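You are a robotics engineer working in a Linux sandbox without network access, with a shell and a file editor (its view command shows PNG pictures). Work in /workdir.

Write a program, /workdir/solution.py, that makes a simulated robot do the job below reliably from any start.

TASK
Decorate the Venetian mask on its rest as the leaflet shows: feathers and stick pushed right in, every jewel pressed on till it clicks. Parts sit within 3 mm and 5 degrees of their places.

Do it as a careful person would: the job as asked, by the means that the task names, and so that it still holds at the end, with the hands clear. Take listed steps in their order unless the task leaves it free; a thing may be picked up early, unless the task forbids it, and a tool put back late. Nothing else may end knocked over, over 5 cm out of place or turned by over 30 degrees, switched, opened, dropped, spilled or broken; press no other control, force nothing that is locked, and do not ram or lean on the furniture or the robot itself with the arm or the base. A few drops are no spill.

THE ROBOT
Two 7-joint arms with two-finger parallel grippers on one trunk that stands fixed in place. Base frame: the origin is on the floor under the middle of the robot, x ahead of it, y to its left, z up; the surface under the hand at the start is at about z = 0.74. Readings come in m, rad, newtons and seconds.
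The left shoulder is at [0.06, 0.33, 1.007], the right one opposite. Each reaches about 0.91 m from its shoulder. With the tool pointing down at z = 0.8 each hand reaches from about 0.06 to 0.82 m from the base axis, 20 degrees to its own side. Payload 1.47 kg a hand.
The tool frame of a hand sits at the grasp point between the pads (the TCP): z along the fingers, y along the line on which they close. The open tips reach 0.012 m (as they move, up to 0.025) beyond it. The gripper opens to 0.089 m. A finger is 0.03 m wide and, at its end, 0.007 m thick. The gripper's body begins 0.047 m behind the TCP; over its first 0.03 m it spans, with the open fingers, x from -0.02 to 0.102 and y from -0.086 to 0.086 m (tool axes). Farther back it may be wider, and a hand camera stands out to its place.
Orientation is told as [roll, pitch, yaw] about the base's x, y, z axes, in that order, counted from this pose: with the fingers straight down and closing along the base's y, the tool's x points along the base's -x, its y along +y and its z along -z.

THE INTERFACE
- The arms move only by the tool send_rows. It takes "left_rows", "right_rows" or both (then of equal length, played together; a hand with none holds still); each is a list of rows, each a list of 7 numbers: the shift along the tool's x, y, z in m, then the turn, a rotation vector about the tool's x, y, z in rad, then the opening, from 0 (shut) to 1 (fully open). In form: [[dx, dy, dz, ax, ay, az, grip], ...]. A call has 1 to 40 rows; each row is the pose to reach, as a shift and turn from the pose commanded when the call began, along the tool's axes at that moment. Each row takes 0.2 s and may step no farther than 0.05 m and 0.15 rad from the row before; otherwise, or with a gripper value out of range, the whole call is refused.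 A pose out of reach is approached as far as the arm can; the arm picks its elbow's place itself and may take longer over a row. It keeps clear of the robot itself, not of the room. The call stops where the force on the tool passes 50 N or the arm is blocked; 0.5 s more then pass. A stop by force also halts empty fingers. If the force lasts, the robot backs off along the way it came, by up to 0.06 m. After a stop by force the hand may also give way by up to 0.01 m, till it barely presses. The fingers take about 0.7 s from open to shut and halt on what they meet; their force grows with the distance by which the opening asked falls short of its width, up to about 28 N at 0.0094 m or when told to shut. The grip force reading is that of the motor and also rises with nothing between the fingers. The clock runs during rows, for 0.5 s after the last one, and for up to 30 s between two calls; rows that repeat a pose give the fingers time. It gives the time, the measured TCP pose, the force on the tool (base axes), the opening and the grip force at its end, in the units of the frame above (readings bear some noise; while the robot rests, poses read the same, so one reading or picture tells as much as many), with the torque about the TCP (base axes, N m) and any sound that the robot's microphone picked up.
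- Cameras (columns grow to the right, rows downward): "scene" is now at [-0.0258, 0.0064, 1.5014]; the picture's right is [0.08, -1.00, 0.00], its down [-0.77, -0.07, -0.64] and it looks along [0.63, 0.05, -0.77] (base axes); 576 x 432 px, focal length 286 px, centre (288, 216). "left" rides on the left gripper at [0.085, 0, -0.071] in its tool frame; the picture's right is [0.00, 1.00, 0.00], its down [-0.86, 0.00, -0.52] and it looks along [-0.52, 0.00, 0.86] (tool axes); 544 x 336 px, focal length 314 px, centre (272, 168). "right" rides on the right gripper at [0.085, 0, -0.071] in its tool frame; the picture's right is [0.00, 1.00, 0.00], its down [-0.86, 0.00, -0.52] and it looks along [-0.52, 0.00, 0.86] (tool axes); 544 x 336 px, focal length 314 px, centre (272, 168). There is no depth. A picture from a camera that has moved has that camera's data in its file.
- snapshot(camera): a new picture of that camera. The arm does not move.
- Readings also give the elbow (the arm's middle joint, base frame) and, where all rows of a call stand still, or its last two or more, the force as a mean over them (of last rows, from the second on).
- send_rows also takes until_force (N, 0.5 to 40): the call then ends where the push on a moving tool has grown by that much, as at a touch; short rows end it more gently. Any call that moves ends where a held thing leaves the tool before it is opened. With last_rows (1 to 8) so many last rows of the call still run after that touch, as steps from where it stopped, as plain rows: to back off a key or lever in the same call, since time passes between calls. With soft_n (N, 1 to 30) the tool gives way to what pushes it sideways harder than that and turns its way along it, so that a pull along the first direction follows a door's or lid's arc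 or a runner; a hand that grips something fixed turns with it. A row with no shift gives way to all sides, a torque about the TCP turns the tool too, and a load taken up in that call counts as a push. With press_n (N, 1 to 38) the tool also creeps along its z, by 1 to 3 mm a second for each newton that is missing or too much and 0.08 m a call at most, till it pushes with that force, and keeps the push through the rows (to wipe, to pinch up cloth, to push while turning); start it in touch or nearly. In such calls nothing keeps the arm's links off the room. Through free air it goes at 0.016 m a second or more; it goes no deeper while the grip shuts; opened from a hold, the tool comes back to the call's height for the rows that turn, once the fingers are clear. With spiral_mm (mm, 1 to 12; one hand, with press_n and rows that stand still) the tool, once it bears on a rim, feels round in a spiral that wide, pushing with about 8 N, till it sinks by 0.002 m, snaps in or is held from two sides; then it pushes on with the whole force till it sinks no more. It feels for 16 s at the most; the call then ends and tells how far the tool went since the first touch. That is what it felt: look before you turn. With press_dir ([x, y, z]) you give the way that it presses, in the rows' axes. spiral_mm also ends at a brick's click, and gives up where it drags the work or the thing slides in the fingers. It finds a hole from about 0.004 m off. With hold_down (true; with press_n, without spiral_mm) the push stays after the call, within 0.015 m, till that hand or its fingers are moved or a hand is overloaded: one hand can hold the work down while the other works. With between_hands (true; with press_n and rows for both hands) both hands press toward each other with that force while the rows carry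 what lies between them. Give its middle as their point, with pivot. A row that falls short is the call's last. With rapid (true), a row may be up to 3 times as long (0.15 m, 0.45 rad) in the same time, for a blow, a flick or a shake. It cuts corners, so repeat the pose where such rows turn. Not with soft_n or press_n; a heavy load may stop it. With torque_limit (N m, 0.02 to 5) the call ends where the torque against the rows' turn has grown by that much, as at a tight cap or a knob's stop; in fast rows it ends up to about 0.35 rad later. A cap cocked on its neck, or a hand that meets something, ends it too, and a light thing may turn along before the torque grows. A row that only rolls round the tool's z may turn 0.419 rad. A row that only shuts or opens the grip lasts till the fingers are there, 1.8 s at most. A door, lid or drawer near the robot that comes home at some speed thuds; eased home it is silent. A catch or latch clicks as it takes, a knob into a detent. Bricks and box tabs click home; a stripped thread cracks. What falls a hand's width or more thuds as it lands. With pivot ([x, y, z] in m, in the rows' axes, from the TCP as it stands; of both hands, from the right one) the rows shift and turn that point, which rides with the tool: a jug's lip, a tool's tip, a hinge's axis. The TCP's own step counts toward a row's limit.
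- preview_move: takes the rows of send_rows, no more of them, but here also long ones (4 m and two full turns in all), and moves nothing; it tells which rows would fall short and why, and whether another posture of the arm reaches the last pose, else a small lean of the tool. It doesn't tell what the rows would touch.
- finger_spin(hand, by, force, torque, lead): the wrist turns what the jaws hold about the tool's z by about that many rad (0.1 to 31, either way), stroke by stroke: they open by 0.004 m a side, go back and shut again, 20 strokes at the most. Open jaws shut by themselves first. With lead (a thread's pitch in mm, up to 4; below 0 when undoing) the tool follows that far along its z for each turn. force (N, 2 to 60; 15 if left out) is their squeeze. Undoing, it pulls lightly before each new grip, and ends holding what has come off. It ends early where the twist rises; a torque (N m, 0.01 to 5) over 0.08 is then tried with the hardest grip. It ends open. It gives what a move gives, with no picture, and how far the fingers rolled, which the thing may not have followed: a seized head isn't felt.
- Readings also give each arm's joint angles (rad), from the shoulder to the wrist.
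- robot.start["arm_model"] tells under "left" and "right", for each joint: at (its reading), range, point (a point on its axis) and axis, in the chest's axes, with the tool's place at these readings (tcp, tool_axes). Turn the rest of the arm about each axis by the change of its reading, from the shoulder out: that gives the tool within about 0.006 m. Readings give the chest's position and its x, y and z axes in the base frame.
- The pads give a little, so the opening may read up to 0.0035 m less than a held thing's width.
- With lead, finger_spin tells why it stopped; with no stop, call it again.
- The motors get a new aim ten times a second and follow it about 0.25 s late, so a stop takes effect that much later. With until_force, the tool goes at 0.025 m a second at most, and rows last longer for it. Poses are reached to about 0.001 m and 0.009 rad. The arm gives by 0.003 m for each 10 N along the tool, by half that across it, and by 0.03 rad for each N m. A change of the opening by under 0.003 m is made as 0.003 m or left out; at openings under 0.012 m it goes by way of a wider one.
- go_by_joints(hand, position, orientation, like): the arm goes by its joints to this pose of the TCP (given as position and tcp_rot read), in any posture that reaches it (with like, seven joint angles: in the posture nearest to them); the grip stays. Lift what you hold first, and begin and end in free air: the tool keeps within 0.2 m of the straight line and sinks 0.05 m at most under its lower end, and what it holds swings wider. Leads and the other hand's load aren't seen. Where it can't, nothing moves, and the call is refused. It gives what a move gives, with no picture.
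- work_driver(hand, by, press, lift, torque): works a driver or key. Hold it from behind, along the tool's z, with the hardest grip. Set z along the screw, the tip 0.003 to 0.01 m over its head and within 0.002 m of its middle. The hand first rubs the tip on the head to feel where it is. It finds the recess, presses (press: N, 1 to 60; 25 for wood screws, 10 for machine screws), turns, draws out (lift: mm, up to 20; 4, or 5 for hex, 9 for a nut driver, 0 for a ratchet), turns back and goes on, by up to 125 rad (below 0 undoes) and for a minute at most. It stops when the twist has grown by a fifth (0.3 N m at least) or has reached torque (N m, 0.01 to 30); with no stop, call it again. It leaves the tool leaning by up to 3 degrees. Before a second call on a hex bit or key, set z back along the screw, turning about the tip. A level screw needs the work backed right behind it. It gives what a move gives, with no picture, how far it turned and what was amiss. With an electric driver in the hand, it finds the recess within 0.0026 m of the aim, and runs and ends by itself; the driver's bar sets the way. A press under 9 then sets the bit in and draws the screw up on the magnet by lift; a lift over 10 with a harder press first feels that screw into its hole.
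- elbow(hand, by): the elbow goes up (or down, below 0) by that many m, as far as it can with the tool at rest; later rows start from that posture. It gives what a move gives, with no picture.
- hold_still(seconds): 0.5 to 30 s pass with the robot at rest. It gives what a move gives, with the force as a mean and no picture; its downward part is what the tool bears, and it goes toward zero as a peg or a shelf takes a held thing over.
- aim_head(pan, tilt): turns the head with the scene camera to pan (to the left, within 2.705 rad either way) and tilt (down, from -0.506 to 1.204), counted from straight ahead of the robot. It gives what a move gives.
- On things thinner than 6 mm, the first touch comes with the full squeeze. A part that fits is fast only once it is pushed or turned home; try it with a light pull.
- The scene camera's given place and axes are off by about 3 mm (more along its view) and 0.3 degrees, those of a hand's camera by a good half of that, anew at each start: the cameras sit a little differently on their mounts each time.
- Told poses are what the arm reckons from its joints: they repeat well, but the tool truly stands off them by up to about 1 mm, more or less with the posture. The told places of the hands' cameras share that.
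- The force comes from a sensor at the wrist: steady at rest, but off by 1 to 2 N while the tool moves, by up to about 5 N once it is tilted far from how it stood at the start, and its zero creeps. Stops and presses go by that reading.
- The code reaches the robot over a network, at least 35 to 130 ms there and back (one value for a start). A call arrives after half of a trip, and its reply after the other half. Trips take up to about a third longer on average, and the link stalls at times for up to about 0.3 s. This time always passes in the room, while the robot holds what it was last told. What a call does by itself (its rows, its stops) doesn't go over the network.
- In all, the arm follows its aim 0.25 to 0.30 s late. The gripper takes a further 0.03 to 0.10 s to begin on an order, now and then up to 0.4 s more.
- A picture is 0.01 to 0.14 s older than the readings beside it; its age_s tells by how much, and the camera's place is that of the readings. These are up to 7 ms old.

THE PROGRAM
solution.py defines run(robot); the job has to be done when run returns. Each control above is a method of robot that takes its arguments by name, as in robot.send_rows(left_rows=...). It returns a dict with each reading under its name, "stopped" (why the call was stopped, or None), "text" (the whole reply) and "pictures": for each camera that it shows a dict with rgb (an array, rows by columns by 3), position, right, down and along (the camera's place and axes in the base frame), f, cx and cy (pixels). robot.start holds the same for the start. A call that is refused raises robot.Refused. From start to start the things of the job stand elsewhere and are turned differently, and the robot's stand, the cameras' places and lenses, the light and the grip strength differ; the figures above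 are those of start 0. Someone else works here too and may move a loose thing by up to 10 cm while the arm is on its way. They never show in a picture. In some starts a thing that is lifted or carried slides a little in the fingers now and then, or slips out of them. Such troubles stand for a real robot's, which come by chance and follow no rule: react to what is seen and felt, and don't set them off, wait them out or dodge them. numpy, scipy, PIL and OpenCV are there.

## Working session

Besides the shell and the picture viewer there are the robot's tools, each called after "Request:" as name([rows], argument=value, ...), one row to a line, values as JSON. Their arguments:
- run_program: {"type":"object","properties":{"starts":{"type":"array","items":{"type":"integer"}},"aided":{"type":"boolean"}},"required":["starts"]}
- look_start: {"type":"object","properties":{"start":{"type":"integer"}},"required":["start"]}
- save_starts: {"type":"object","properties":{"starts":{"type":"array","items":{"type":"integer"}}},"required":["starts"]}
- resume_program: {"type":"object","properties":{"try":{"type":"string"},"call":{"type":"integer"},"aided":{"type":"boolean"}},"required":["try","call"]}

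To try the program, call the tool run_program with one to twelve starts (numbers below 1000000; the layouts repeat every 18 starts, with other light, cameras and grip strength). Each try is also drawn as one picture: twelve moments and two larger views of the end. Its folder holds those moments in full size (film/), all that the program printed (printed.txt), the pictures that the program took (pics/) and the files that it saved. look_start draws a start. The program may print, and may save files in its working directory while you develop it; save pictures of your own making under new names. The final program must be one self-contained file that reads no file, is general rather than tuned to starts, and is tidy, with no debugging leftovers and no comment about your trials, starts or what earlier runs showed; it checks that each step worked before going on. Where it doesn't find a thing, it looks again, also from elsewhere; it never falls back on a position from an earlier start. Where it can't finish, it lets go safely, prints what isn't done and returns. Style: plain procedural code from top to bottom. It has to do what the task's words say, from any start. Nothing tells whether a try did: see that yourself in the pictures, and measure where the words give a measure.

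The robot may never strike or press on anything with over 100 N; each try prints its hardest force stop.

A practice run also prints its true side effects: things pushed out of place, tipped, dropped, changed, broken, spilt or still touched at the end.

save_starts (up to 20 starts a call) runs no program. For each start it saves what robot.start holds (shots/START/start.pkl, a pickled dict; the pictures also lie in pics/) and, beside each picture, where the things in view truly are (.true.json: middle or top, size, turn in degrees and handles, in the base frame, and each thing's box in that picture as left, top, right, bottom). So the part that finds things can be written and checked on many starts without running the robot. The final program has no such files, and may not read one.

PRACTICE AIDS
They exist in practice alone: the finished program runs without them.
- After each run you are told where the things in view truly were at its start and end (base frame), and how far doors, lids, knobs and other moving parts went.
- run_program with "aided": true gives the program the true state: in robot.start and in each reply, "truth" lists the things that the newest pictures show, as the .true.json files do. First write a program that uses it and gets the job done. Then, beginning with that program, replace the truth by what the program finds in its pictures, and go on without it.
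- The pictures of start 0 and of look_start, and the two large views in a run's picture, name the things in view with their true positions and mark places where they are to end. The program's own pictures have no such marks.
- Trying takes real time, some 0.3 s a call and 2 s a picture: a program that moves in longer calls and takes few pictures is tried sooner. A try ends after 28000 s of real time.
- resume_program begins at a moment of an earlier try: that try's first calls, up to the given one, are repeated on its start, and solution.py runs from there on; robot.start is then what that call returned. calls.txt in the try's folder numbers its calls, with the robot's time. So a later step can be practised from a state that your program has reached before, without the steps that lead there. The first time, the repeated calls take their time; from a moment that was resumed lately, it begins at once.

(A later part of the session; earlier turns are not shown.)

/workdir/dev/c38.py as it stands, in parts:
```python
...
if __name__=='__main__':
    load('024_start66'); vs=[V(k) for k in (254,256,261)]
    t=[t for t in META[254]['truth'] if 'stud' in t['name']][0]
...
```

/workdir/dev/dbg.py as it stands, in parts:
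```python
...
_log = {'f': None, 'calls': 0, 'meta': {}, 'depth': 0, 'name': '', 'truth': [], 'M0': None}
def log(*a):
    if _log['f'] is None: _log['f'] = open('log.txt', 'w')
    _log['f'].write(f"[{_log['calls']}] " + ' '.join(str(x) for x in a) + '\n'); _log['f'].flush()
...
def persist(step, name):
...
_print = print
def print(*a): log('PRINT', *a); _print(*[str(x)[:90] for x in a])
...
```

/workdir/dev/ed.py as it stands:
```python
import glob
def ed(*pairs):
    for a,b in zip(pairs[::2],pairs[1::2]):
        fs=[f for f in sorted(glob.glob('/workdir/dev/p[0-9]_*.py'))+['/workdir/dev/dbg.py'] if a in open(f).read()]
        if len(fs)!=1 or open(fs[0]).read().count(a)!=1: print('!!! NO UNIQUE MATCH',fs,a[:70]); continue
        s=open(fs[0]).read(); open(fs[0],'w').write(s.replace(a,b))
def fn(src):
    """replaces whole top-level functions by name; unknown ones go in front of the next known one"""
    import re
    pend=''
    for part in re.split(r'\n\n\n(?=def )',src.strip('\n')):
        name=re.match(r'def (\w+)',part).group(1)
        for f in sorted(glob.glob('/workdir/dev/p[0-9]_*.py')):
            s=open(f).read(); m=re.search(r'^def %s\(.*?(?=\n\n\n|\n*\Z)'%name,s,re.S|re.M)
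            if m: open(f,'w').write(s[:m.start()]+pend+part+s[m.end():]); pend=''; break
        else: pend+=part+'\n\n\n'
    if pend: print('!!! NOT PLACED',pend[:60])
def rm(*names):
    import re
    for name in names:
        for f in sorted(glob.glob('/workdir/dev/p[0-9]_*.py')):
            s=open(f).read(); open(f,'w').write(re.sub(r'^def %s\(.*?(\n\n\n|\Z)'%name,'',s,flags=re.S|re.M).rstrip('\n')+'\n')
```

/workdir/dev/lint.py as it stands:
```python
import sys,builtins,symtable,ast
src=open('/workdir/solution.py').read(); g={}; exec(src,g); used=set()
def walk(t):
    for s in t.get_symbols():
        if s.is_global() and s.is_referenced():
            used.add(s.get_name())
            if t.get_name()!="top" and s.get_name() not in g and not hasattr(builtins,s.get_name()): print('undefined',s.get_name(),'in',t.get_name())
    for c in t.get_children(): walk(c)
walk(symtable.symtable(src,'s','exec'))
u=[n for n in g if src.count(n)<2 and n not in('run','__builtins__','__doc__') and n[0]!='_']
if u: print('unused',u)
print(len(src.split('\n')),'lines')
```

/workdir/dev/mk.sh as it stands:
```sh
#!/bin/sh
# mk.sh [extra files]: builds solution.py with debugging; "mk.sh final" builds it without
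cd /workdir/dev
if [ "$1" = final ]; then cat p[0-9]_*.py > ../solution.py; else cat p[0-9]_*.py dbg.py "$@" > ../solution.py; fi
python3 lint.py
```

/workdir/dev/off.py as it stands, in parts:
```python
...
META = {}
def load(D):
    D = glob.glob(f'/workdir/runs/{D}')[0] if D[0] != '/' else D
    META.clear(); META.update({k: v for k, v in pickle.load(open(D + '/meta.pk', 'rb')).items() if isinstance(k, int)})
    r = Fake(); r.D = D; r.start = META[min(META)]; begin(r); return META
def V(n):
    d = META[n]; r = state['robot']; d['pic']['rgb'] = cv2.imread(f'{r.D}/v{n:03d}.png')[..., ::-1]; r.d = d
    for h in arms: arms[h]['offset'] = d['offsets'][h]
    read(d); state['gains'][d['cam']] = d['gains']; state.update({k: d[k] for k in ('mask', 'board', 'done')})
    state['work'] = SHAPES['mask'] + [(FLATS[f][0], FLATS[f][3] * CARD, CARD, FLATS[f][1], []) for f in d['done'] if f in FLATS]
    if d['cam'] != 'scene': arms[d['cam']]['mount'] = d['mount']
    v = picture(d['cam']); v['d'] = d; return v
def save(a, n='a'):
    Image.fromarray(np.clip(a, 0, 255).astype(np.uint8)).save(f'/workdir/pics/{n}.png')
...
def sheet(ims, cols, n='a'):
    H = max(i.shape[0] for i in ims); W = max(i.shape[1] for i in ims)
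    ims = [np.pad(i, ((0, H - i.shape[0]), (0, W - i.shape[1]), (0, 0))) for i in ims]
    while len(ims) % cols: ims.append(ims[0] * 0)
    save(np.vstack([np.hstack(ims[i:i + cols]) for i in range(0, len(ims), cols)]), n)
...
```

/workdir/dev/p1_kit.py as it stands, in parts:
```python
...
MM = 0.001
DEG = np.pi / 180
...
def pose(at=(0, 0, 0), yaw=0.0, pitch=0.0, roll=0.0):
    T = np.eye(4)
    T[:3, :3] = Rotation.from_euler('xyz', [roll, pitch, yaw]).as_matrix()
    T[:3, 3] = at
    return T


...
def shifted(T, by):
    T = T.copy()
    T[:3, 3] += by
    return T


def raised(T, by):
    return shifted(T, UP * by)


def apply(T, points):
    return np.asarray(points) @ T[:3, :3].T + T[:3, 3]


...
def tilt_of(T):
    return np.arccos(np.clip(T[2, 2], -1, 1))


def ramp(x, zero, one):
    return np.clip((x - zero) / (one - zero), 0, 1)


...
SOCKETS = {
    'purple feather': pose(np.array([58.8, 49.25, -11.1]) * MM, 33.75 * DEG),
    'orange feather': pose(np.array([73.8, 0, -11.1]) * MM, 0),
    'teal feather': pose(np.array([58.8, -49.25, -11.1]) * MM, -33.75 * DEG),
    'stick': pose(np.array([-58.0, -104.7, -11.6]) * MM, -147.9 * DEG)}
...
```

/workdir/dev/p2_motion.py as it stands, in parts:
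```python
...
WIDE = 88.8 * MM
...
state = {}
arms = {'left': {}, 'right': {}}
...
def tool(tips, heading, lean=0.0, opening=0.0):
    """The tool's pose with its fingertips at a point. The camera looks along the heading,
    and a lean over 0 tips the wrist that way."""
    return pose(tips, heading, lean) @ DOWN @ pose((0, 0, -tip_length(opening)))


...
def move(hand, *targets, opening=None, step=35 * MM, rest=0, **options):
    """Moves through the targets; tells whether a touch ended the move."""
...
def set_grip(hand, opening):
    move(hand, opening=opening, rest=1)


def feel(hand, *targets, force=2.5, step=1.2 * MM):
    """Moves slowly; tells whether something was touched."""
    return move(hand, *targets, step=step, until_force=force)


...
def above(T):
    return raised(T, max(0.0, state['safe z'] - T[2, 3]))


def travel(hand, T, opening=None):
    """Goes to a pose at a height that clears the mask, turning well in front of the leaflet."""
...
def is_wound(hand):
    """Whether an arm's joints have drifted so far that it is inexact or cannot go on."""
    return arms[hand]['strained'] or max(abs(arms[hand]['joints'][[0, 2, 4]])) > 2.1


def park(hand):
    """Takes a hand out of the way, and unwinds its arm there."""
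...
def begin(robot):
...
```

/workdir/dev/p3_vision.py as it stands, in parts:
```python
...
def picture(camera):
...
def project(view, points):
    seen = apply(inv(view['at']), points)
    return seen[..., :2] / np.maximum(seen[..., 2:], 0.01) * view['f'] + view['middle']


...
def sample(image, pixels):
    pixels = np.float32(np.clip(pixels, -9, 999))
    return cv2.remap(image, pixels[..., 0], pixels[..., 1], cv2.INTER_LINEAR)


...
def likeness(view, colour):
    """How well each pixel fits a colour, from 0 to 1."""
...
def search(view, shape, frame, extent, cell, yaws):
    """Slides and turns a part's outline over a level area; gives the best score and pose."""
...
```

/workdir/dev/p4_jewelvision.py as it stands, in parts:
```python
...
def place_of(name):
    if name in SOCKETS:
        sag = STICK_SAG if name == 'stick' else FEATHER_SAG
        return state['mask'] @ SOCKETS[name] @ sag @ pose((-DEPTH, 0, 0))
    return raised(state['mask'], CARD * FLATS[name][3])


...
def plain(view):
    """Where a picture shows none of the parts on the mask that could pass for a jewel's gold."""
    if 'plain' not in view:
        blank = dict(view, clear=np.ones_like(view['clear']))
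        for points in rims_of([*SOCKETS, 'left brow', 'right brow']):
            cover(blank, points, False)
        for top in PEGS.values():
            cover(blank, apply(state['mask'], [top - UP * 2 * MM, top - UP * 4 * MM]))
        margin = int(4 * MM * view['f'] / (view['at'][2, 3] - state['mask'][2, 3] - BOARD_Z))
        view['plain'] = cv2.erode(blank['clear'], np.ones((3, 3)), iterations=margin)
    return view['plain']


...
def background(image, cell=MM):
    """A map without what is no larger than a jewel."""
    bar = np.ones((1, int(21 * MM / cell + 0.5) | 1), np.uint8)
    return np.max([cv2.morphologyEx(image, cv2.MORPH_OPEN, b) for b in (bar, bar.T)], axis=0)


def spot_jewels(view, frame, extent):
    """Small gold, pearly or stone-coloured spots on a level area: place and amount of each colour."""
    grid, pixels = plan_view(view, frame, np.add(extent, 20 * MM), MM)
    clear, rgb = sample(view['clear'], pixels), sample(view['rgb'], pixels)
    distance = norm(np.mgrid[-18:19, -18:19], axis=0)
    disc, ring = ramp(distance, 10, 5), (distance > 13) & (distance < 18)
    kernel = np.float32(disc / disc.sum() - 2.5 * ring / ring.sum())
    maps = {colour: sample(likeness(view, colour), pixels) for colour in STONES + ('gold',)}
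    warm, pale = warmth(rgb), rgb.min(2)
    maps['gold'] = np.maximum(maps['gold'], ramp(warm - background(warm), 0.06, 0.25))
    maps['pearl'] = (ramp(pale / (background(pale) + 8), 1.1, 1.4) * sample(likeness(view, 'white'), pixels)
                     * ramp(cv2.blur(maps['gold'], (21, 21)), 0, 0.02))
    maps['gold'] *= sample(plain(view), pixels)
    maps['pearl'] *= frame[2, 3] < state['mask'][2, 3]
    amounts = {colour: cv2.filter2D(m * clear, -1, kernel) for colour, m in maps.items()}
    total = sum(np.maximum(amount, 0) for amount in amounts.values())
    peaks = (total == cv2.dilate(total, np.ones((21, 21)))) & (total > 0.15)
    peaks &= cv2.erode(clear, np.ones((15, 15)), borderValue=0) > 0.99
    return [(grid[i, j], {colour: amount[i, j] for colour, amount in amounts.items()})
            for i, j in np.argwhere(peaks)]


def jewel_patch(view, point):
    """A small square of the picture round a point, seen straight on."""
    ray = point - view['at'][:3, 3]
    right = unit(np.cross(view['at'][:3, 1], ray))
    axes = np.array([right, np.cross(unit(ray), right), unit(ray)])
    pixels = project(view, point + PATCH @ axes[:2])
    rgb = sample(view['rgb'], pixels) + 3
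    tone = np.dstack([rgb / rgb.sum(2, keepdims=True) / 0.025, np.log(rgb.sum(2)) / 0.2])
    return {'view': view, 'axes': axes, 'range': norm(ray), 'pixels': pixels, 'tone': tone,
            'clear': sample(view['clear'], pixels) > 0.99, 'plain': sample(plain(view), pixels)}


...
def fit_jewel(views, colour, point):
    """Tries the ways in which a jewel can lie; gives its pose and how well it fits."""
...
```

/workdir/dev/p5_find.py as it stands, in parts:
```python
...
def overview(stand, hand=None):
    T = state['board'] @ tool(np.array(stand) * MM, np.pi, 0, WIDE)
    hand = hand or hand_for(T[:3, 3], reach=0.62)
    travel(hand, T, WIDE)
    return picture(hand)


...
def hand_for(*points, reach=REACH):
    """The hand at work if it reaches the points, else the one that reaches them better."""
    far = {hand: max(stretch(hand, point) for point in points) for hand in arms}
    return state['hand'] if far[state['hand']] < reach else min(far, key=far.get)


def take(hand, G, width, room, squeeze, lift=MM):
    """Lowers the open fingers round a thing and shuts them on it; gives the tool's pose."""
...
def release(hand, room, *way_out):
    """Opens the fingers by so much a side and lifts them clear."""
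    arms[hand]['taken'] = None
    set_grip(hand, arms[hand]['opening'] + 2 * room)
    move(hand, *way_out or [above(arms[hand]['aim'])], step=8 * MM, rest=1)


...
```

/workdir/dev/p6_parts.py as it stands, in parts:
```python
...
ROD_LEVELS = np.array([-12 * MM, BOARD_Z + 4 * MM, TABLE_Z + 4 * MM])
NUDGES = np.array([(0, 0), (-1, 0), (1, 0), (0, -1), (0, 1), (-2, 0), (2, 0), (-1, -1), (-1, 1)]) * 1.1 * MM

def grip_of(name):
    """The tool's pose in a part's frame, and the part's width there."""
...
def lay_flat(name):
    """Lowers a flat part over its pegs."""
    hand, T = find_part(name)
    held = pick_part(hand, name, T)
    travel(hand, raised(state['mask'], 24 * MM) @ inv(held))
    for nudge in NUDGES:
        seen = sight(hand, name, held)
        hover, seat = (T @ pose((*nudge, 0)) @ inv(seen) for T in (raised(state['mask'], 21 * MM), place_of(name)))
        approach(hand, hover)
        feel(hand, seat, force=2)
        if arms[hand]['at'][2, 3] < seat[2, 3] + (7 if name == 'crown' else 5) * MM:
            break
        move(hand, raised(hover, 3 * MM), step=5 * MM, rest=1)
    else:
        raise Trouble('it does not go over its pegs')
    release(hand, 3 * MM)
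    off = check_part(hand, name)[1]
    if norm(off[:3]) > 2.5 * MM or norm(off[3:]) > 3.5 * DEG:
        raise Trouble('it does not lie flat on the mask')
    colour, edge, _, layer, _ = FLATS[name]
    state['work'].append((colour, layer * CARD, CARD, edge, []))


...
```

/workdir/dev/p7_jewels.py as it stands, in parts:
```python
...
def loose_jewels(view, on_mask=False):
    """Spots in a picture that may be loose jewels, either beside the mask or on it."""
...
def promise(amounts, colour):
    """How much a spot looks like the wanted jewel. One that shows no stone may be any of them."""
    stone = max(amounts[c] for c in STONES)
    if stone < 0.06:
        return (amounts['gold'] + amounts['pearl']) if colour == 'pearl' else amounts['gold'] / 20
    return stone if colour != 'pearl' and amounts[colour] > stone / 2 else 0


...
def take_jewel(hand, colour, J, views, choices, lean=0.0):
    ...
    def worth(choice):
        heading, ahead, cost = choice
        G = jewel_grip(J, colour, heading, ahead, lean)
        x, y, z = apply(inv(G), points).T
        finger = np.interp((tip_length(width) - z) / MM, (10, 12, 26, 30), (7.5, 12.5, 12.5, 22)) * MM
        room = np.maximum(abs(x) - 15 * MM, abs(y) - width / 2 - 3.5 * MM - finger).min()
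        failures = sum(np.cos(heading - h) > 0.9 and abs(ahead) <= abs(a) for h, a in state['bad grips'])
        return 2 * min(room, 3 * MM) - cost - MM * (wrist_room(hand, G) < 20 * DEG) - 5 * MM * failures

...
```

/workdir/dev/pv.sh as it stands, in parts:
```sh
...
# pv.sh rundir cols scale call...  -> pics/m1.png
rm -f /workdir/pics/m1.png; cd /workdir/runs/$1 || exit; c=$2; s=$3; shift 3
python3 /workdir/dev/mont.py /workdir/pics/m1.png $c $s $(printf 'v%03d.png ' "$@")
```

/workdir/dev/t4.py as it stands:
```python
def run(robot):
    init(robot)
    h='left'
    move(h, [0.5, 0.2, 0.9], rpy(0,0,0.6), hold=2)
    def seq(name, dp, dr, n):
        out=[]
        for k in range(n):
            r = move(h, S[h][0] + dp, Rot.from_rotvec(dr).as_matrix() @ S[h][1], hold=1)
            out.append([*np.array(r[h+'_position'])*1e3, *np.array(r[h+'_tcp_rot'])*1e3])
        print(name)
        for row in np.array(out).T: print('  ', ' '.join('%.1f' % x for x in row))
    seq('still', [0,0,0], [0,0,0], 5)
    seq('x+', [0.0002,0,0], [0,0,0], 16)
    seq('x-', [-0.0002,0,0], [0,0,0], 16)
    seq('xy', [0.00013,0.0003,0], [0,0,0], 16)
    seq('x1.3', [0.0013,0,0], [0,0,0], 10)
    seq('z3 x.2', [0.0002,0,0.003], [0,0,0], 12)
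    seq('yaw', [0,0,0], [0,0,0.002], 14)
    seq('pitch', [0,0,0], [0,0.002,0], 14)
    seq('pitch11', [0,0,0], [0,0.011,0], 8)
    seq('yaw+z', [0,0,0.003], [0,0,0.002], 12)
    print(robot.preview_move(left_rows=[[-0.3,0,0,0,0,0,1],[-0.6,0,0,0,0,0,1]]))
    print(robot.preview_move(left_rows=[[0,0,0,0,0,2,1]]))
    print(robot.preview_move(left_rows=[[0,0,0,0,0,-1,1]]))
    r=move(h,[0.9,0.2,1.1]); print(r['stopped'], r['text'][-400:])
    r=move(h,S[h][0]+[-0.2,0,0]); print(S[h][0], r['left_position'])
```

```bash
cd /workdir/runs; mkdir -p ../dev/bak7; cp ../dev/p*.py ../dev/bak7; for d in 025_start*; do echo -n "$d snaps $(grep -c 'heard: .*snap' $d/log.txt) other: $(grep -o 'heard: .*' $d/log.txt | grep -v snap | sort | uniq -c | tr '\n' ' '); "; done; echo; ls 025_start91/film; python3 -c "
from PIL import Image
print(Image.open('025_start91/film.png').size)"
```

```text
025_start100 snaps 10 other: ; 025_start102 snaps 10 other: ; 025_start103 snaps 10 other: ; 025_start104 snaps 10 other: ; 025_start106 snaps 10 other: ; 025_start107 snaps 10 other: ; 025_start91 snaps 10 other: ; 025_start94 snaps 10 other: ; 025_start95 snaps 10 other: ; 025_start96 snaps 10 other: ; 025_start97 snaps 10 other: ; 025_start99 snaps 10 other: ; 
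00_0s.png
01_32s.png
02_71s.png
03_114s.png
04_169s.png
05_237s.png
06_376s.png
07_526s.png
08_694s.png
09_813s.png
10_935s.png
11_1067s.png
(1280, 1000)
```

View /workdir/runs/025_start102/film.png

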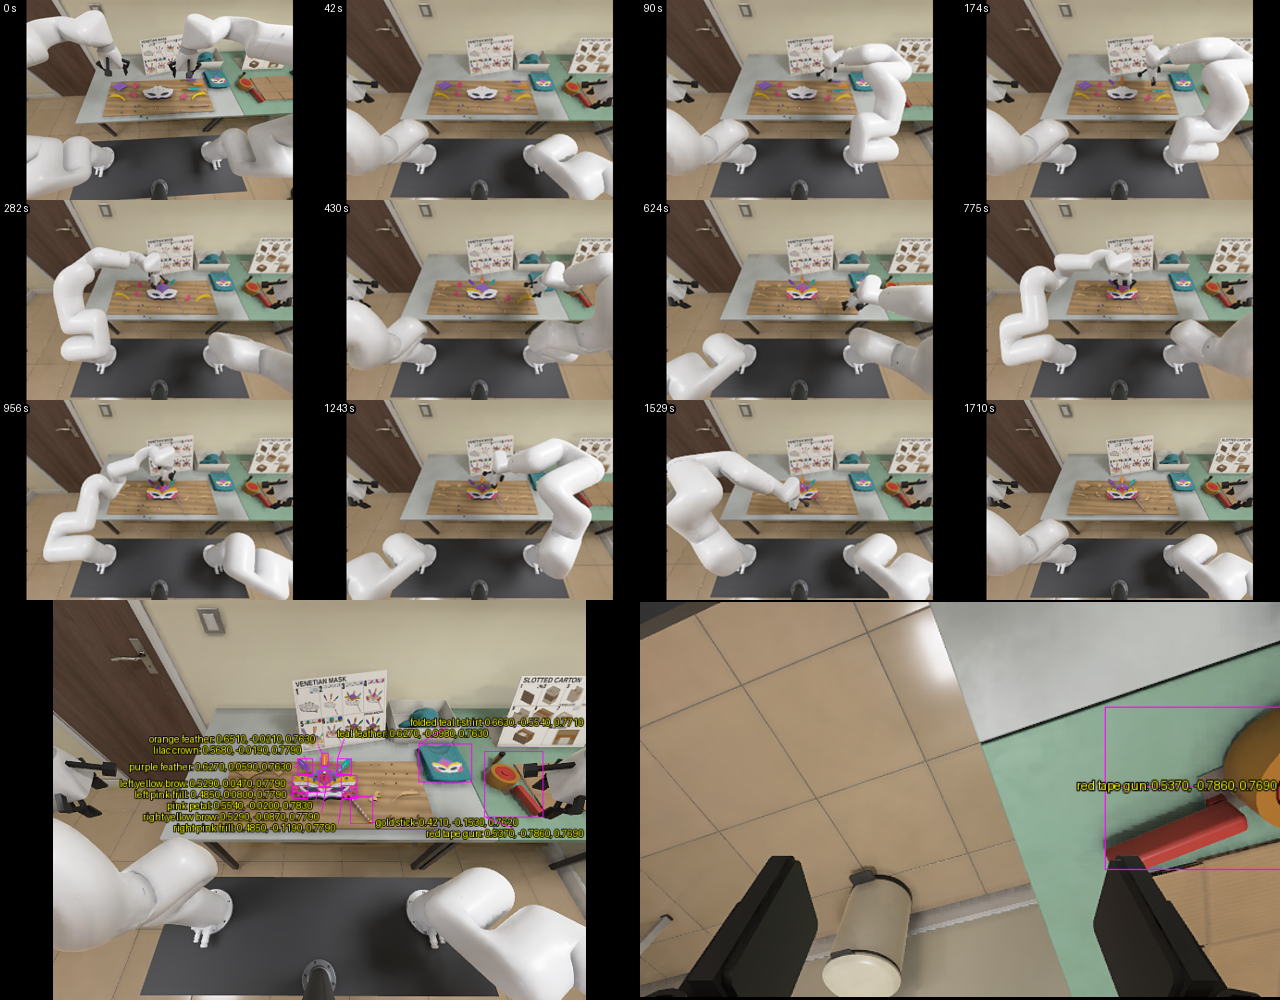

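```bash
cd /workdir/runs; g(){ awk -v s="STEP $2" '$0~s{f=1} f{print} /PRINT/&&f{if(++n>='$3')exit}' 025_start$1/log.txt | grep -vE "2 0\.0|search" | cut -c1-125 | tail -$4; echo ...; }; g 102 "upper middle" 1 14; awk '/STEP upper middle/{f=1} /STEP lower middle/{exit} f' 025_start102/log.txt | tail -10 | head -5 | cut -c1-125; echo; g 99 "left outer brow" 5 26; g 95 "right brow" 1 8; g 103 "right brow" 1 8; python3 - <<'E'
import json,glob
f=glob.glob('/workdir/shots/0/pics/*scene*.true.json')[0]; L=json.load(open(f)); L=L if isinstance(L,list) else L.get('things',L)
print([t for t in L if 'orange' in t['name']], {k for t in L for k in t})
E
```

```text
[324] STEP upper middle t 604.9 cpu 9
[366]   jewel teal 2 0.72 (-113.1 285.7 -18.8) moved (-0.0 0.1 -0.2) tilt 0 az 0 
[378]   jewel green 2 0.71 (-217.0 90.8 -30.1) moved (-0.1 0.1 -0.8) tilt 0 az 0 
[387]   jewel red 2 0.72 (-136.3 22.8 -19.5) moved (-0.1 0.0 -0.1) tilt 0 az 0 
[395] PRINT upper middle: its jewel was not found
...
[569]   jewel pearl 3 0.69 (-177.3 -166.6 -18.8) moved (-0.1 -0.1 0.1) tilt 0 az 0 
[571]     mv r 2.5 (-187.5 -163.9 -0.8) F (0.1 0.2 0.5) w 21.3 T
[573]   take right (-187.0 -164.0 1.2 0.1 0.0 165.1) off (-0.1 0.1 3.7) w 14.0 14.0 25.7
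[577]   fit work 1 0.84 (-0.6 1.0 -0.0 -0.0 -0.0 0.2)
[579]     mv r 3 (36.0 1.1 38.7) F (0.2 0.0 -0.1) w 14.0 T

[555]   jewel pearl 3 0.93 (-212.8 143.4 -31.0) moved (0.1 -0.0 0.0) tilt 178 az 0 
[557]     mv l 2.5 (-212.4 143.7 -11.4) F (-0.5 0.2 -0.3) w 20.8 T
[559]   take left (-212.6 143.2 -10.4 0.1 0.0 169.7) off (0.3 -0.2 3.1) w 14.0 14.0 27.2
[563]     mv l 2.5 (-144.6 50.7 0.4) F (-0.7 0.4 -0.2) w 14.0 T
[569]   jewel pearl 2 0.92 (-145.1 50.6 -20.1) moved (0.0 -0.1 -0.3) tilt 180 az 0 
[569]   jewel red 2 0.80 (-143.8 50.7 -21.2) moved (0.2 -0.2 -0.3) tilt 130 az -35 
[572]   jewel pearl 3 0.92 (-145.0 50.6 -20.0) moved (0.0 0.0 0.2) tilt 180 az 0 
[574]     mv l 2.5 (-144.5 47.6 3.6) F (-0.8 1.0 -0.6) w 20.8 T
[576]   take left (-144.5 47.1 4.5 0.1 -25.1 95.1) off (0.3 -0.2 3.0) w 14.0 13.6 27.9
[578]     mv l 2.5 (-147.2 73.2 -1.4) F (-0.6 -2.2 1.1) w 13.6 T
[584]   jewel blue 2 0.82 (-145.2 49.3 -18.5) moved (-0.1 -0.2 -0.3) tilt 90 az -90 
[589]   jewel blue 3 0.81 (-145.2 49.2 -18.5) moved (-0.0 -0.1 -0.0) tilt 90 az -89 
[591]     mv l 2.5 (-145.0 57.4 -0.4) F (-0.5 0.6 -0.1) w 20.8 T
[593]   take left (-145.1 57.3 0.5 0.0 0.2 89.5) off (0.1 -0.5 3.0) w 14.0 14.0 27.6
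[597]     mv l 2.5 (-140.1 93.3 0.1) F (-0.8 0.4 -0.1) w 14.0 T
[603]   jewel blue 2 0.83 (-140.0 84.8 -18.6) moved (-0.1 -0.2 -0.2) tilt 91 az -93 
[606]   jewel blue 3 0.63 (-139.9 84.8 -18.7) moved (0.0 -0.0 -0.2) tilt 91 az -92 
[608]     mv l 2.5 (-139.5 83.4 3.5) F (-0.2 1.1 -0.8) w 21.2 T
[610]   take left (-139.7 83.4 4.6 0.0 -25.0 87.0) off (0.4 0.0 3.1) w 14.0 14.0 27.7
[612]     mv l 2.5 (-138.4 111.3 -1.3) F (-1.0 -2.2 0.9) w 13.6 T
[618]   jewel blue 2 0.60 (-140.1 88.3 -19.1) moved (-0.1 -0.1 0.1) tilt 0 az 0 
[621]   jewel blue 3 0.59 (-140.0 88.0 -18.9) moved (0.0 -0.3 0.2) tilt 0 az 0 
[623]     mv l 2.5 (-147.4 87.9 -0.5) F (-0.4 0.5 -0.4) w 20.8 T
[625]   take left (-146.4 87.5 1.6 0.1 0.1 -180.0) off (0.7 -0.5 4.1) w 14.0 14.0 27.9
[627]     mv l  (-59.0 92.9 58.0) F (-0.3 0.4 -0.3) w 0.0 stopped in row 6 (left hand): the held thing left the tool; the com
[627] PRINT left outer brow: it slipped out of the fingers
...
[167]   fit right brow 1 0.98 (0.8 0.8 23.9 0.1 -0.5 0.1)
[167]   fit work 1 0.85 (0.1 1.0 0.0 0.0 0.0 0.0)
[167]   SIGHT right brow (0.5 0.2 -0.0 -0.1 -0.2 -0.0)
[169]     mv r 2 (29.2 -104.5 25.5) F (0.1 -0.2 0.6) w 33.9 T
[173]   fit right brow 1 0.96 (0.1 0.9 5.3 0.8 -3.4 -0.1)
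[173]   fit work 1 0.94 (-0.1 1.0 0.0 0.0 0.0 0.1)
[173]   CHECK right brow (0.1 -0.1 0.6 0.8 -3.4 -0.1)
[173] PRINT right brow: it does not lie flat on the mask
...
[166]   fit right brow 1 0.99 (1.2 1.8 24.4 0.1 -0.1 -0.8)
[166]   fit work 1 0.90 (0.3 0.8 -0.0 0.0 0.0 -0.2)
[166]   SIGHT right brow (1.3 0.7 0.1 0.0 -0.2 -0.7)
[168]     mv r 2 (28.4 -104.1 26.0) F (-0.2 -0.2 -0.1) w 34.0 T
[172]   fit right brow 1 0.96 (0.4 1.1 5.5 0.9 -3.6 -0.3)
[172]   fit work 1 0.96 (0.5 1.1 -0.0 0.0 0.0 -0.3)
[172]   CHECK right brow (0.0 0.0 0.6 0.9 -3.6 0.0)
[172] PRINT right brow: it does not lie flat on the mask
...
[{'name': 'orange feather', 'centre': [0.552, -0.205, 0.765], 'size': [0.029, 0.146, 0.008], 'yaw': -180.0, 'tilt': 0, 'foot_top_z': [0.761, 0.769], 'box': [345, 223, 391, 231]}] {'tilt', 'centre', 'yaw', 'size', 'name', 'foot_top_z', 'box'}
```

```bash
cd /workdir/dev; cat > c46.py <<'E'
from off import *
ims=[]
for r,name,p,lim in ((102,'upper middle',(-177.3,-166.6,-20),396),(99,'left outer brow',(-212.8,143.4,-31),555)):
    load(f'025_start{r}')
    for k,d in META.items():
        if d['name']==name and d['where']=='overview' and k<lim:
            v=V(k); q=apply(state['board'],np.array(p)*MM); px=project(v,q)
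            if 0<px[0]<544 and 0<px[1]<336:
                a=[(((s-q)[:2]*1e3).round(),round(float(promise(m,'pearl')),2)) for s,m in spot_jewels(v,pose(q),(.012,.012))]
                print(r,k,px.round(),a,sum(norm(s-q)<.015 for s,m in loose_jewels(v)))
                ims.append(cv2.resize(cv2.getRectSubPix(np.float32(v['rgb']*(.7+.5*plain(v)*v['clear'])[...,None]),(50,50),tuple(map(float,px))),None,fx=3,fy=3))
im=cv2.imread('/workdir/runs/025_start102/film.png')[...,::-1]
sheet(ims[:16],8)
a=np.array(Image.open('/workdir/pics/a.png')); b=np.array(Image.open('/workdir/start0/pics/000_scene.png').convert('RGB')); print(b.shape)
E
python3 c46.py; grep -E "^\[(4[6-9].|5[0-4].)\]" ../runs/025_start99/log.txt | grep -E "PRINT|mv|pearl 3|JOINTS" | cut -c1-120 | tail -9; awk '/STEP left brow/{f=1} /STEP right brow/{exit} f' ../runs/025_start100/log.txt | grep -E "SIGHT|mv|take|PRINT" | cut -c1-90 | paste - -;  awk '/STEP right brow/{f=1} /STEP left frill/{exit} f' ../runs/025_start95/log.txt | grep -E "SIGHT|mv|take|PRINT|CHECK" | tail -6 | cut -c1-90
```

```text
102 348 [377. 172.] [] 0
102 351 [267. 243.] [] 0
102 361 [395. 264.] [] 0
102 381 [134. 169.] [] 0
102 383 [195. 273.] [] 0
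102 393 [ 46. 148.] [] 0
102 395 [ 86. 243.] [] 0
99 441 [246. 197.] [(array([-2.,  0.]), 0.77)] 1
99 443 [409. 196.] [(array([-2., -1.]), 0.78)] 1
99 445 [294. 260.] [(array([-3., -1.]), 0.67)] 1
99 447 [500. 172.] [(array([-1., -2.]), 0.86)] 1
99 449 [ 29. 195.] [(array([-1., -1.]), 0.6)] 1
99 451 [  9. 259.] [] 0
99 453 [358. 284.] [(array([-6., -2.]), 0.44)] 0
99 459 [171. 277.] [(array([-1.,  0.]), 0.47)] 1
99 467 [464. 259.] [] 0
99 479 [501. 172.] [(array([-1., -2.]), 0.82)] 1
99 485 [408. 197.] [(array([-2., -2.]), 0.75)] 1
99 487 [245. 196.] [(array([-2.,  0.]), 0.79)] 1
99 489 [463. 257.] [] 0
99 491 [294. 259.] [(array([-3., -1.]), 0.67)] 1
99 493 [358. 284.] [(array([-7., -3.]), 0.53)] 0
99 499 [ 29. 196.] [(array([ 0., -2.]), 0.56)] 1
99 501 [171. 277.] [(array([-3.,  0.]), 0.5)] 1
99 503 [  9. 258.] [] 0
99 508 [  9. 259.] [] 0
99 518 [171. 277.] [(array([-1.,  0.]), 0.45)] 1
99 524 [216. 203.] [(array([-2.,  0.]), 0.79)] 1
99 532 [247. 196.] [(array([-2.,  0.]), 0.79)] 1
99 538 [217. 203.] [(array([-2.,  0.]), 0.77)] 1
99 546 [246. 196.] [(array([-2.,  0.]), 0.78)] 1
99 552 [216. 203.] [(array([-2.,  0.]), 0.79)] 1
(432, 576, 3)
[476] PRINT left outer brow: its jewel was not found
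[504] PRINT left outer brow: the left arm fell short
[506]     JOINTS left (1.2 -1.8 -0.7 2.2 -1.2 2.4 -0.9) (0.5 -0.9 -1.0 2.3 -0.7 1.5 -1.4) None dt 1.8
[527]   jewel pearl 3 0.92 (-213.0 143.4 -31.3) moved (0.2 0.1 0.3) tilt 179 az 0 
[529]     mv l 2.5 (-212.1 144.1 -8.4) F (-0.6 0.2 0.0) w 21.6 T
[529] PRINT left outer brow: the fingers came down on something
[541]   jewel pearl 3 0.59 (-213.0 143.3 -31.5) moved (0.3 -0.0 0.2) tilt 179 az 0 
[543]     mv l 2.5 (-212.7 144.0 -8.4) F (-0.8 0.3 -0.2) w 21.2 T
[543] PRINT left outer brow: the fingers came down on something
[144]     mv l 2.5 (-7.9 371.9 5.0) F (0.2 0.2 -0.2) w 44.4 	[145]   take left (-7.0 371.9 5.1 0.5 -0.8 89.2) off (0.3 -0.2 0.3) w 34.0 34.0 19.2
[150]   SIGHT left brow (3.0 -2.8 -2.3 2.0 -0.3 1.3)	[152]     mv l 2 (27.5 109.1 37.5) F (-0.2 0.0 0.0) w 34.0 T
[154]   SIGHT left brow (3.0 -2.6 -2.2 1.9 -0.4 1.3)	[156]     mv l 2 (25.8 108.4 37.1) F (-0.2 0.2 -0.2) w 34.0 T
[158]   SIGHT left brow (2.9 -2.5 -2.3 1.9 -0.2 1.2)	[160]     mv l 2 (28.1 107.9 37.0) F (-0.1 0.0 -0.3) w 34.0 T
[162]   SIGHT left brow (2.7 -2.5 -2.4 2.0 -0.1 1.1)	[164]     mv l 2 (26.5 108.3 37.0) F (-0.2 0.0 -0.1) w 34.0 T
[166]   SIGHT left brow (2.7 -2.4 -2.2 1.8 -0.2 1.1)	[168]     mv l 2 (27.0 109.7 36.2) F (-0.2 0.3 0.1) w 34.0 T
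[170]   SIGHT left brow (2.2 -2.2 -2.5 2.0 0.2 0.9)	[172]     mv l 2 (25.1 108.3 35.7) F (0.0 0.3 0.2) w 34.0 T
[174]   SIGHT left brow (2.2 -2.2 -2.3 1.9 0.2 0.9)	[176]     mv l 2 (29.2 108.6 35.2) F (-0.1 0.4 -0.3) w 34.0 T
[178]   SIGHT left brow (1.9 -2.0 -2.2 1.8 0.3 0.8)	[180]     mv l 2 (25.9 107.6 34.9) F (0.3 0.2 -0.1) w 34.0 T
[182]   SIGHT left brow (1.8 -1.9 -2.2 1.8 0.5 0.7)	[184]     mv l 2 (25.5 109.4 35.0) F (-0.1 0.0 0.1) w 34.0 T
[185] PRINT left brow: it does not go over its pegs	[188]     mv l 2.5 (-8.0 371.9 7.1) F (-0.2 0.2 -0.1) w 34.0 T
[202]     mv l 2.5 (-8.1 372.8 4.4) F (-0.1 0.2 -0.1) w 43.7 	[203]   take left (-7.4 372.7 5.3 0.1 -0.8 89.9) off (-0.0 0.6 0.4) w 34.0 34.0 19.2
[208]   SIGHT left brow (2.6 -1.0 -1.8 1.5 0.2 1.1)	[210]     mv l 2 (26.6 108.1 36.4) F (-0.1 0.3 -0.1) w 34.0 T
[212]   SIGHT left brow (2.2 -0.8 -2.2 1.8 0.5 0.9)	[214]     mv l 2 (26.2 107.2 34.3) F (-0.1 -0.2 0.2) w 34.0 T
[216]   SIGHT left brow (2.1 -0.7 -2.1 1.7 0.5 0.9)	[218]     mv l 2 (27.2 107.4 33.1) F (-0.3 -0.5 0.7) w 34.0 T
[220]   SIGHT left brow (1.9 -0.6 -1.9 1.6 0.7 0.8)	[222]     mv l 2 (26.3 106.6 25.4) F (-0.1 0.2 0.0) w 34.0 T
[173] PRINT right brow: it does not lie flat on the mask
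[183]     mv r 2.5 (27.0 -104.5 26.3) F (0.2 -0.5 2.4) w 44.1 
[184]   take right (26.4 -104.2 26.9 4.9 1.3 -89.4) off (-0.6 0.0 1.7) w 34.0 33.9 16.9
[189]   SIGHT right brow (1.5 -0.0 -0.6 -0.4 0.7 -0.8)
[191]     mv r 2 (28.4 -104.4 25.1) F (0.4 -0.1 0.2) w 33.9 
[195]   CHECK right brow (0.2 -0.3 -0.6 -0.6 -0.3 0.1)
```

View /workdir/pics/a.png

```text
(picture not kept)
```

```bash
cd /workdir/dev; grep -E "^\[(4[3-9].|5[0-2].)\]" ../runs/025_start99/log.txt | grep -E "\(-21[0-9]\.. 14" | cut -c1-110; cat > c47.py <<'E'
import re,glob,numpy as np,collections
np.set_printoptions(precision=1,suppress=True)
C=collections.defaultdict(list); N=collections.defaultdict(list)
for D in sorted(glob.glob('/workdir/runs/02[35]_*')):
    n=0
    for l in open(D+'/log.txt'):
        if ' take ' in l: n=0
        if 'SIGHT' in l: n+=1
        m=re.search(r'CHECK ([a-z ]+) \(([^)]*)',l)
        if m and n:
            C[m[1]].append(np.array(m[2].split(),float)); N[m[1]].append(n); n=0
for k in C:
    a=np.array(C[k]); print(k,''.join(map(str,N[k])),np.sort(np.linalg.norm(a[:,3:],axis=1))[-4:],np.sort(np.linalg.norm(a[:,:3],axis=1))[-3:])
E
python3 c47.py; cat > c48.py <<'E'
from off import *
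import off,inspect
S=inspect.getsource(plain); SJ=inspect.getsource(spot_jewels)
for mg,sq in ((4,0),(1.5,0),(4,1),(1.5,1),(0,1)):
    exec(S.replace('int(4 * MM',f'int({mg} * MM'),off.__dict__)
    exec(SJ.replace('background(pale)','cv2.morphologyEx(pale, cv2.MORPH_OPEN, np.ones((21, 21)))') if sq else SJ,off.__dict__)
    out=[]
    for r,ks,p in (('025_start102',(348,351,381,383,393),(-177.3,-166.6,-20)),('024_start66',(254,256,265,268),(-177.1,-166.5,-20))):
        load(r)
        for k in ks:
            if k not in META: continue
            v=V(k); q=apply(state['board'],np.array(p)*MM); L=loose_jewels(v)
            out.append(([round(float(promise(m,'pearl')),2) for s,m in L if norm(s-q)<.012],len(L)))
    print(mg,sq,out)
E
python3 c48.py
```

```text
[439]   jewel pearl 2 0.51 (-215.3 145.1 -29.6) moved (0.0 -1.0 0.1) tilt 117 az 146 
[439]   jewel red 2 0.42 (-216.0 143.9 -32.3) moved (-0.7 0.5 -1.5) tilt 99 az 180 
[439]   jewel pearl 2 0.52 (-215.4 144.9 -29.4) moved (-0.3 -0.9 -0.5) tilt 115 az 150 
[439]   jewel red 2 0.45 (-214.5 145.6 -27.2) moved (-0.7 -0.2 -1.6) tilt 89 az 164 
[483]   jewel pearl 2 0.51 (-215.0 144.9 -29.3) moved (-0.1 -0.7 0.1) tilt 120 az 147 
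[483]   jewel red 2 0.44 (-215.6 144.0 -32.5) moved (-0.9 1.1 -2.3) tilt 98 az -179 
[483]   jewel pearl 2 0.51 (-214.9 144.9 -29.4) moved (-0.4 -0.8 -0.7) tilt 120 az 146 
[483]   jewel red 2 0.45 (-213.7 145.2 -26.8) moved (-0.5 -0.1 -1.4) tilt 86 az 163 
[522]   jewel pearl 2 0.92 (-213.1 143.3 -31.6) moved (0.0 0.0 -0.2) tilt 180 az 0 
[522]   jewel red 2 0.80 (-214.1 140.6 -31.4) moved (0.6 -0.7 -0.6) tilt 102 az -114 
[527]   jewel pearl 3 0.92 (-213.0 143.4 -31.3) moved (0.2 0.1 0.3) tilt 179 az 0 
[529]     mv l 2.5 (-212.1 144.1 -8.4) F (-0.6 0.2 0.0) w 21.6 T
purple feather 211111111111111111111111 [0.6 0.6 0.6 0.7] [2.8 2.9 3. ]
orange feather 111111111111111111111111 [0.9 0.9 0.9 0.9] [2.9 2.9 3. ]
teal feather 111111111111111111111111 [1.  1.3 1.4 1.5] [2.6 2.7 2.7]
stick 111111111111111111111111 [0.7 0.7 0.8 0.8] [1.  1.  1.1]
crown 111113111111121111111111 [0.5 0.5 0.7 0.7] [0.8 0.9 1.6]
left brow 111111111111411111111111 [1.1 1.2 1.2 1.2] [1.  1.1 1.1]
right brow 11111111111111111111111114 [1.1 1.2 3.5 3.7] [1.  1.  1.1]
left frill 111141111211111111111121 [1.1 1.4 1.4 1.4] [0.8 0.9 1.1]
right frill 211411111116411122111111 [1.2 1.2 1.2 1.2] [0.9 0.9 1. ]
petal 111144111411111212412121 [1.2 1.2 1.3 1.3] [0.8 0.9 2.1]
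4 0 [([], 5), ([], 2), ([], 0), ([], 6), ([], 0), ([0.44], 1), ([0.36], 2), ([], 0)]
1.5 0 [([], 5), ([], 2), ([], 0), ([], 8), ([], 0), ([0.48], 1), ([0.39], 2), ([], 0)]
4 1 [([0.33], 6), ([0.17], 3), ([0.35], 1), ([], 6), ([0.26], 1), ([0.48], 1), ([0.37], 2), ([0.31], 1)]
1.5 1 [([0.34], 6), ([0.17], 3), ([0.35], 1), ([], 8), ([0.23], 1), ([0.52], 1), ([0.39], 2), ([0.32], 1)]
0 1 [([0.36], 6), ([0.18], 4), ([0.35], 1), ([], 8), ([0.2], 1), ([0.53], 1), ([0.41], 2), ([0.33], 1)]
```

```bash
cd /workdir/dev; cat > c49.py <<'E'
from ed import *
ed('''    maps['pearl'] = (ramp(pale / (background(pale) + 8), 1.1, 1.4) * sample(likeness(view, 'white'), pixels)
''','''    paler = pale / (cv2.morphologyEx(pale, cv2.MORPH_OPEN, np.ones((21, 21))) + 8)
    maps['pearl'] = (ramp(paler, 1.1, 1.4) * sample(likeness(view, 'white'), pixels)
''',
"(0, 1), (-2, 0), (2, 0), (-1, -1), (-1, 1)]) * 1.1 * MM","(0, 1), (-1, -1), (-2, 0), (2, 0), (0, -2), (0, 2),\n                   (-1, 1)]) * 1.1 * MM",
"norm(off[3:]) > 3.5 * DEG","norm(off[3:]) > 2.6 * DEG",
"(10, 12, 26, 30), (7.5, 12.5, 12.5, 22)","(6.5, 8, 26, 30), (7.5, 13.5, 13.5, 22)",
"""    return {'view': view, 'axes': axes,""","""    glare = ramp(rgb[..., :2].min(2), 225, 245)
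    return {'view': view, 'axes': axes,""",
"'plain': sample(plain(view), pixels)}","'plain': sample(plain(view), pixels) * (1 - glare)}")
E
python3 c49.py; cat > c50.py <<'E'
from off import *
import re
load('025_start99'); ims=[]
for n in (439,483):
    vs=[V(k) for k in [k for k in META if k<=n][-2:]]; q=apply(state['board'],np.array((-213.5,144,-31))*MM)
    J,s=fit_jewel(vs,'pearl',q); print(s,(J[:3,3]-q)*1e3,tilt_of(J)/DEG,[sample(v['rgb'],jewel_patch(v,q)['pixels'])[[24,36],36] for v in vs])
for r in (99,102,106):
    load(f'025_start{r}')
    for l in open(f'/workdir/runs/025_start{r}/log.txt'):
        if 'fell short' in l:
            n=int(l[1:l.index(']')]); k=max(k for k in META if k<=n); d=META[k]; print(r,n,k,d['where'],d['cam'],d['left_position'],np.round(d['left_joint angles'],1),d['board'][:2,3])
E
python3 c50.py; for b in 022 023 024; do python3 b7.py $b | cut -c1-70 | paste - - -; done
```

```text
0.7689246083003977 [-2.25 -0.08  1.76] 110.48267533386246 [array([[259.98, 255.11, 237.08],
       [ 98.07,  64.4 ,   8.01]], dtype=float32), array([[147.99, 115.4 ,  40.5 ],
       [234.63, 192.97,  82.03]], dtype=float32)]
0.7738131977603093 [-2.02 -0.19  1.52] 113.28214008096302 [array([[248.91, 249.14, 222.26],
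       [ 99.51,  64.91,   5.09]], dtype=float32), array([[141.41, 111.18,  37.3 ],
       [251.49, 212.  ,  93.05]], dtype=float32)]
99 504 503 overview left [0.4659, -0.0906, 0.9383] [ 3.  -0.9 -1.8  1.5 -0.9  1.4  1.3] [0.48 0.08]
102 520 519 jewel_picture left [0.5089, 0.0491, 0.835] [ 2.6 -1.2 -1.6  1.9 -1.2  1.4  1.9] [ 0.53 -0.02]
106 245 244 jewel_picture left [0.2322, -0.0954, 0.8356] [ 3.1 -0.6 -1.8  2.2 -0.8  0.9  1.7] [ 0.43 -0.07]
54 plain	46 312 teal tilt 0 z -19 NONE	49 523 blue tilt 132 z -20 blue  128 [-1.1 -1.9 -1.4]
144 plain		
150 plain		
```

```bash
cd /workdir/dev; python3 - <<'E'
from ed import *
ed('''    hand = hand or hand_for(T[:3, 3], reach=0.62)
''','''    hand = hand or hand_for(T[:3, 3], reach=0.62)
    if is_wound(hand):
        park(hand)
''')
from PIL import Image
a=Image.open('/workdir/start0/pics/000_scene.png').convert('RGB').crop((130,130,400,300)).resize((810,510),Image.LANCZOS)
b=Image.open('/workdir/runs/025_start106/film.png').convert('RGB').crop((250,740,460,872)).resize((810,510),Image.LANCZOS)
c=Image.new('RGB',(1620,510)); c.paste(a,(0,0)); c.paste(b,(810,0)); c.save('/workdir/pics/m1.png')
E
cat /workdir/start0/pics/000_scene.json | head -c 600; ls /workdir/start0 /workdir/start0/pics
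```

```text
{"position": [-0.0258, 0.0064, 1.5014], "right": [0.0847, -0.9964, 0.0], "down": [-0.7689, -0.0654, -0.6361], "along": [0.6338, 0.0539, -0.7716], "f": 286.5, "cx": 288.0, "cy": 216.0, "age_s": 0.112}/workdir/start0:
pics

/workdir/start0/pics:
000_left.json
000_left.png
000_right.json
000_right.png
000_scene.json
000_scene.png
```

View /workdir/pics/m1.png

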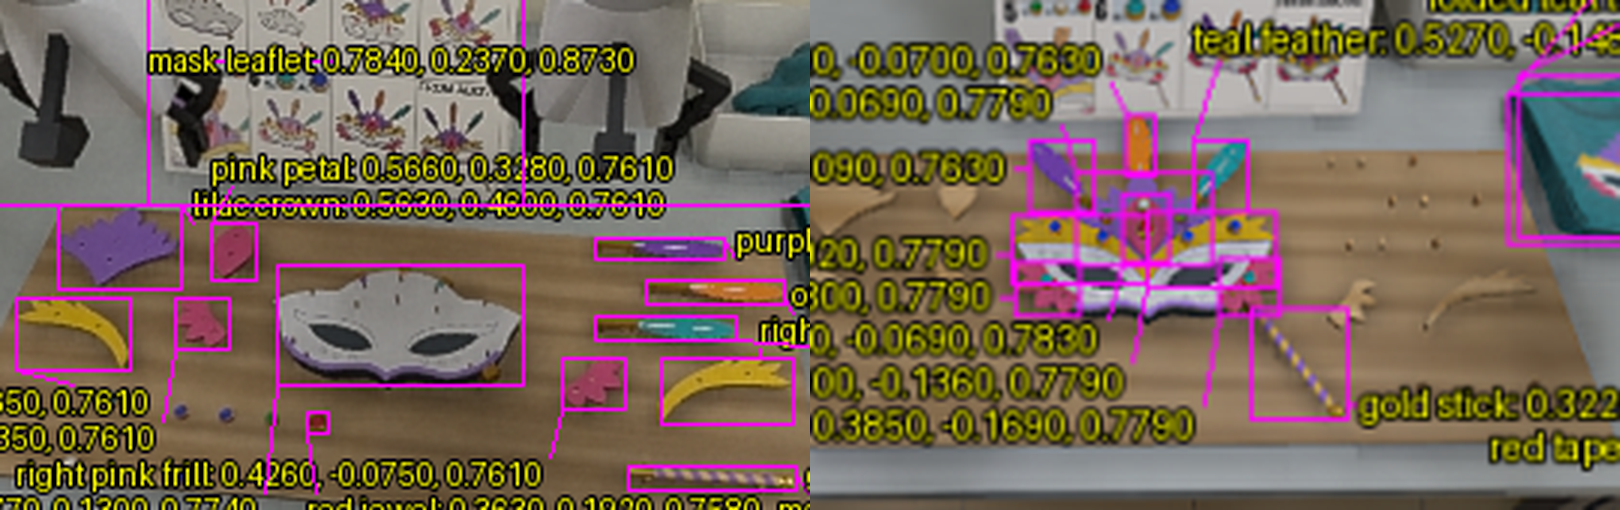

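```bash
cd /workdir/dev; cat > x4.py <<'E'

def _run(robot):
    begin(robot)
    names = ['orange feather', 'teal feather', 'stick']
    for name in names: persist(insert_rod, name)
    park('right'); P = state['mask'] @ tool((3 * MM, 72 * MM, 6.3 * MM), -90 * DEG, -25 * DEG)
    travel('left', raised(P, 10 * MM), 0); feel('left', raised(P, -6 * MM))
    move('left', rest=8, press_n=34, hold_down=True)
    globals()['park'] = lambda h: None
    def tell(name):
        picture('right'); T = {t['name']: np.array(t['centre']) for t in _log['truth'] if 'centre' in t}
        a = [v for k, v in T.items() if name in k]
        return ((a[0] - T['card mask']) * 1e3).round(1) if a and 'card mask' in T else None
    for name in names:
        try:
            grip, width = grip_of(name); G = place_of(name) @ grip; axis = (state['mask'] @ SOCKETS[name])[:3, 0]
            travel('right', above(G), WIDE); before = tell(name)
            take('right', G, width, 5 * MM, width); arms['right']['taken'] = None; out = []
            for i in range(9):
                move('right', shifted(arms['right']['aim'], -axis * 3 * MM), step=MM, rest=2, until_force=40)
                f = arms['right']['force'] @ axis; out.append(f"{(G - arms['right']['at'])[:3, 3] @ axis * 1e3:.1f}:{f:.0f}{state['reply'].get('heard') or ''}")
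                if f > 35: break
            move('right', arms['right']['at'], step=4 * MM, rest=1)
            release('right', 5 * MM); set_grip('right', WIDE)
            _print(name, before, tell(name), *out, arms['left']['force'])
        except Trouble as e: _print(name, e)
E
./mk.sh x4.py
```

```text
1714 lines
```

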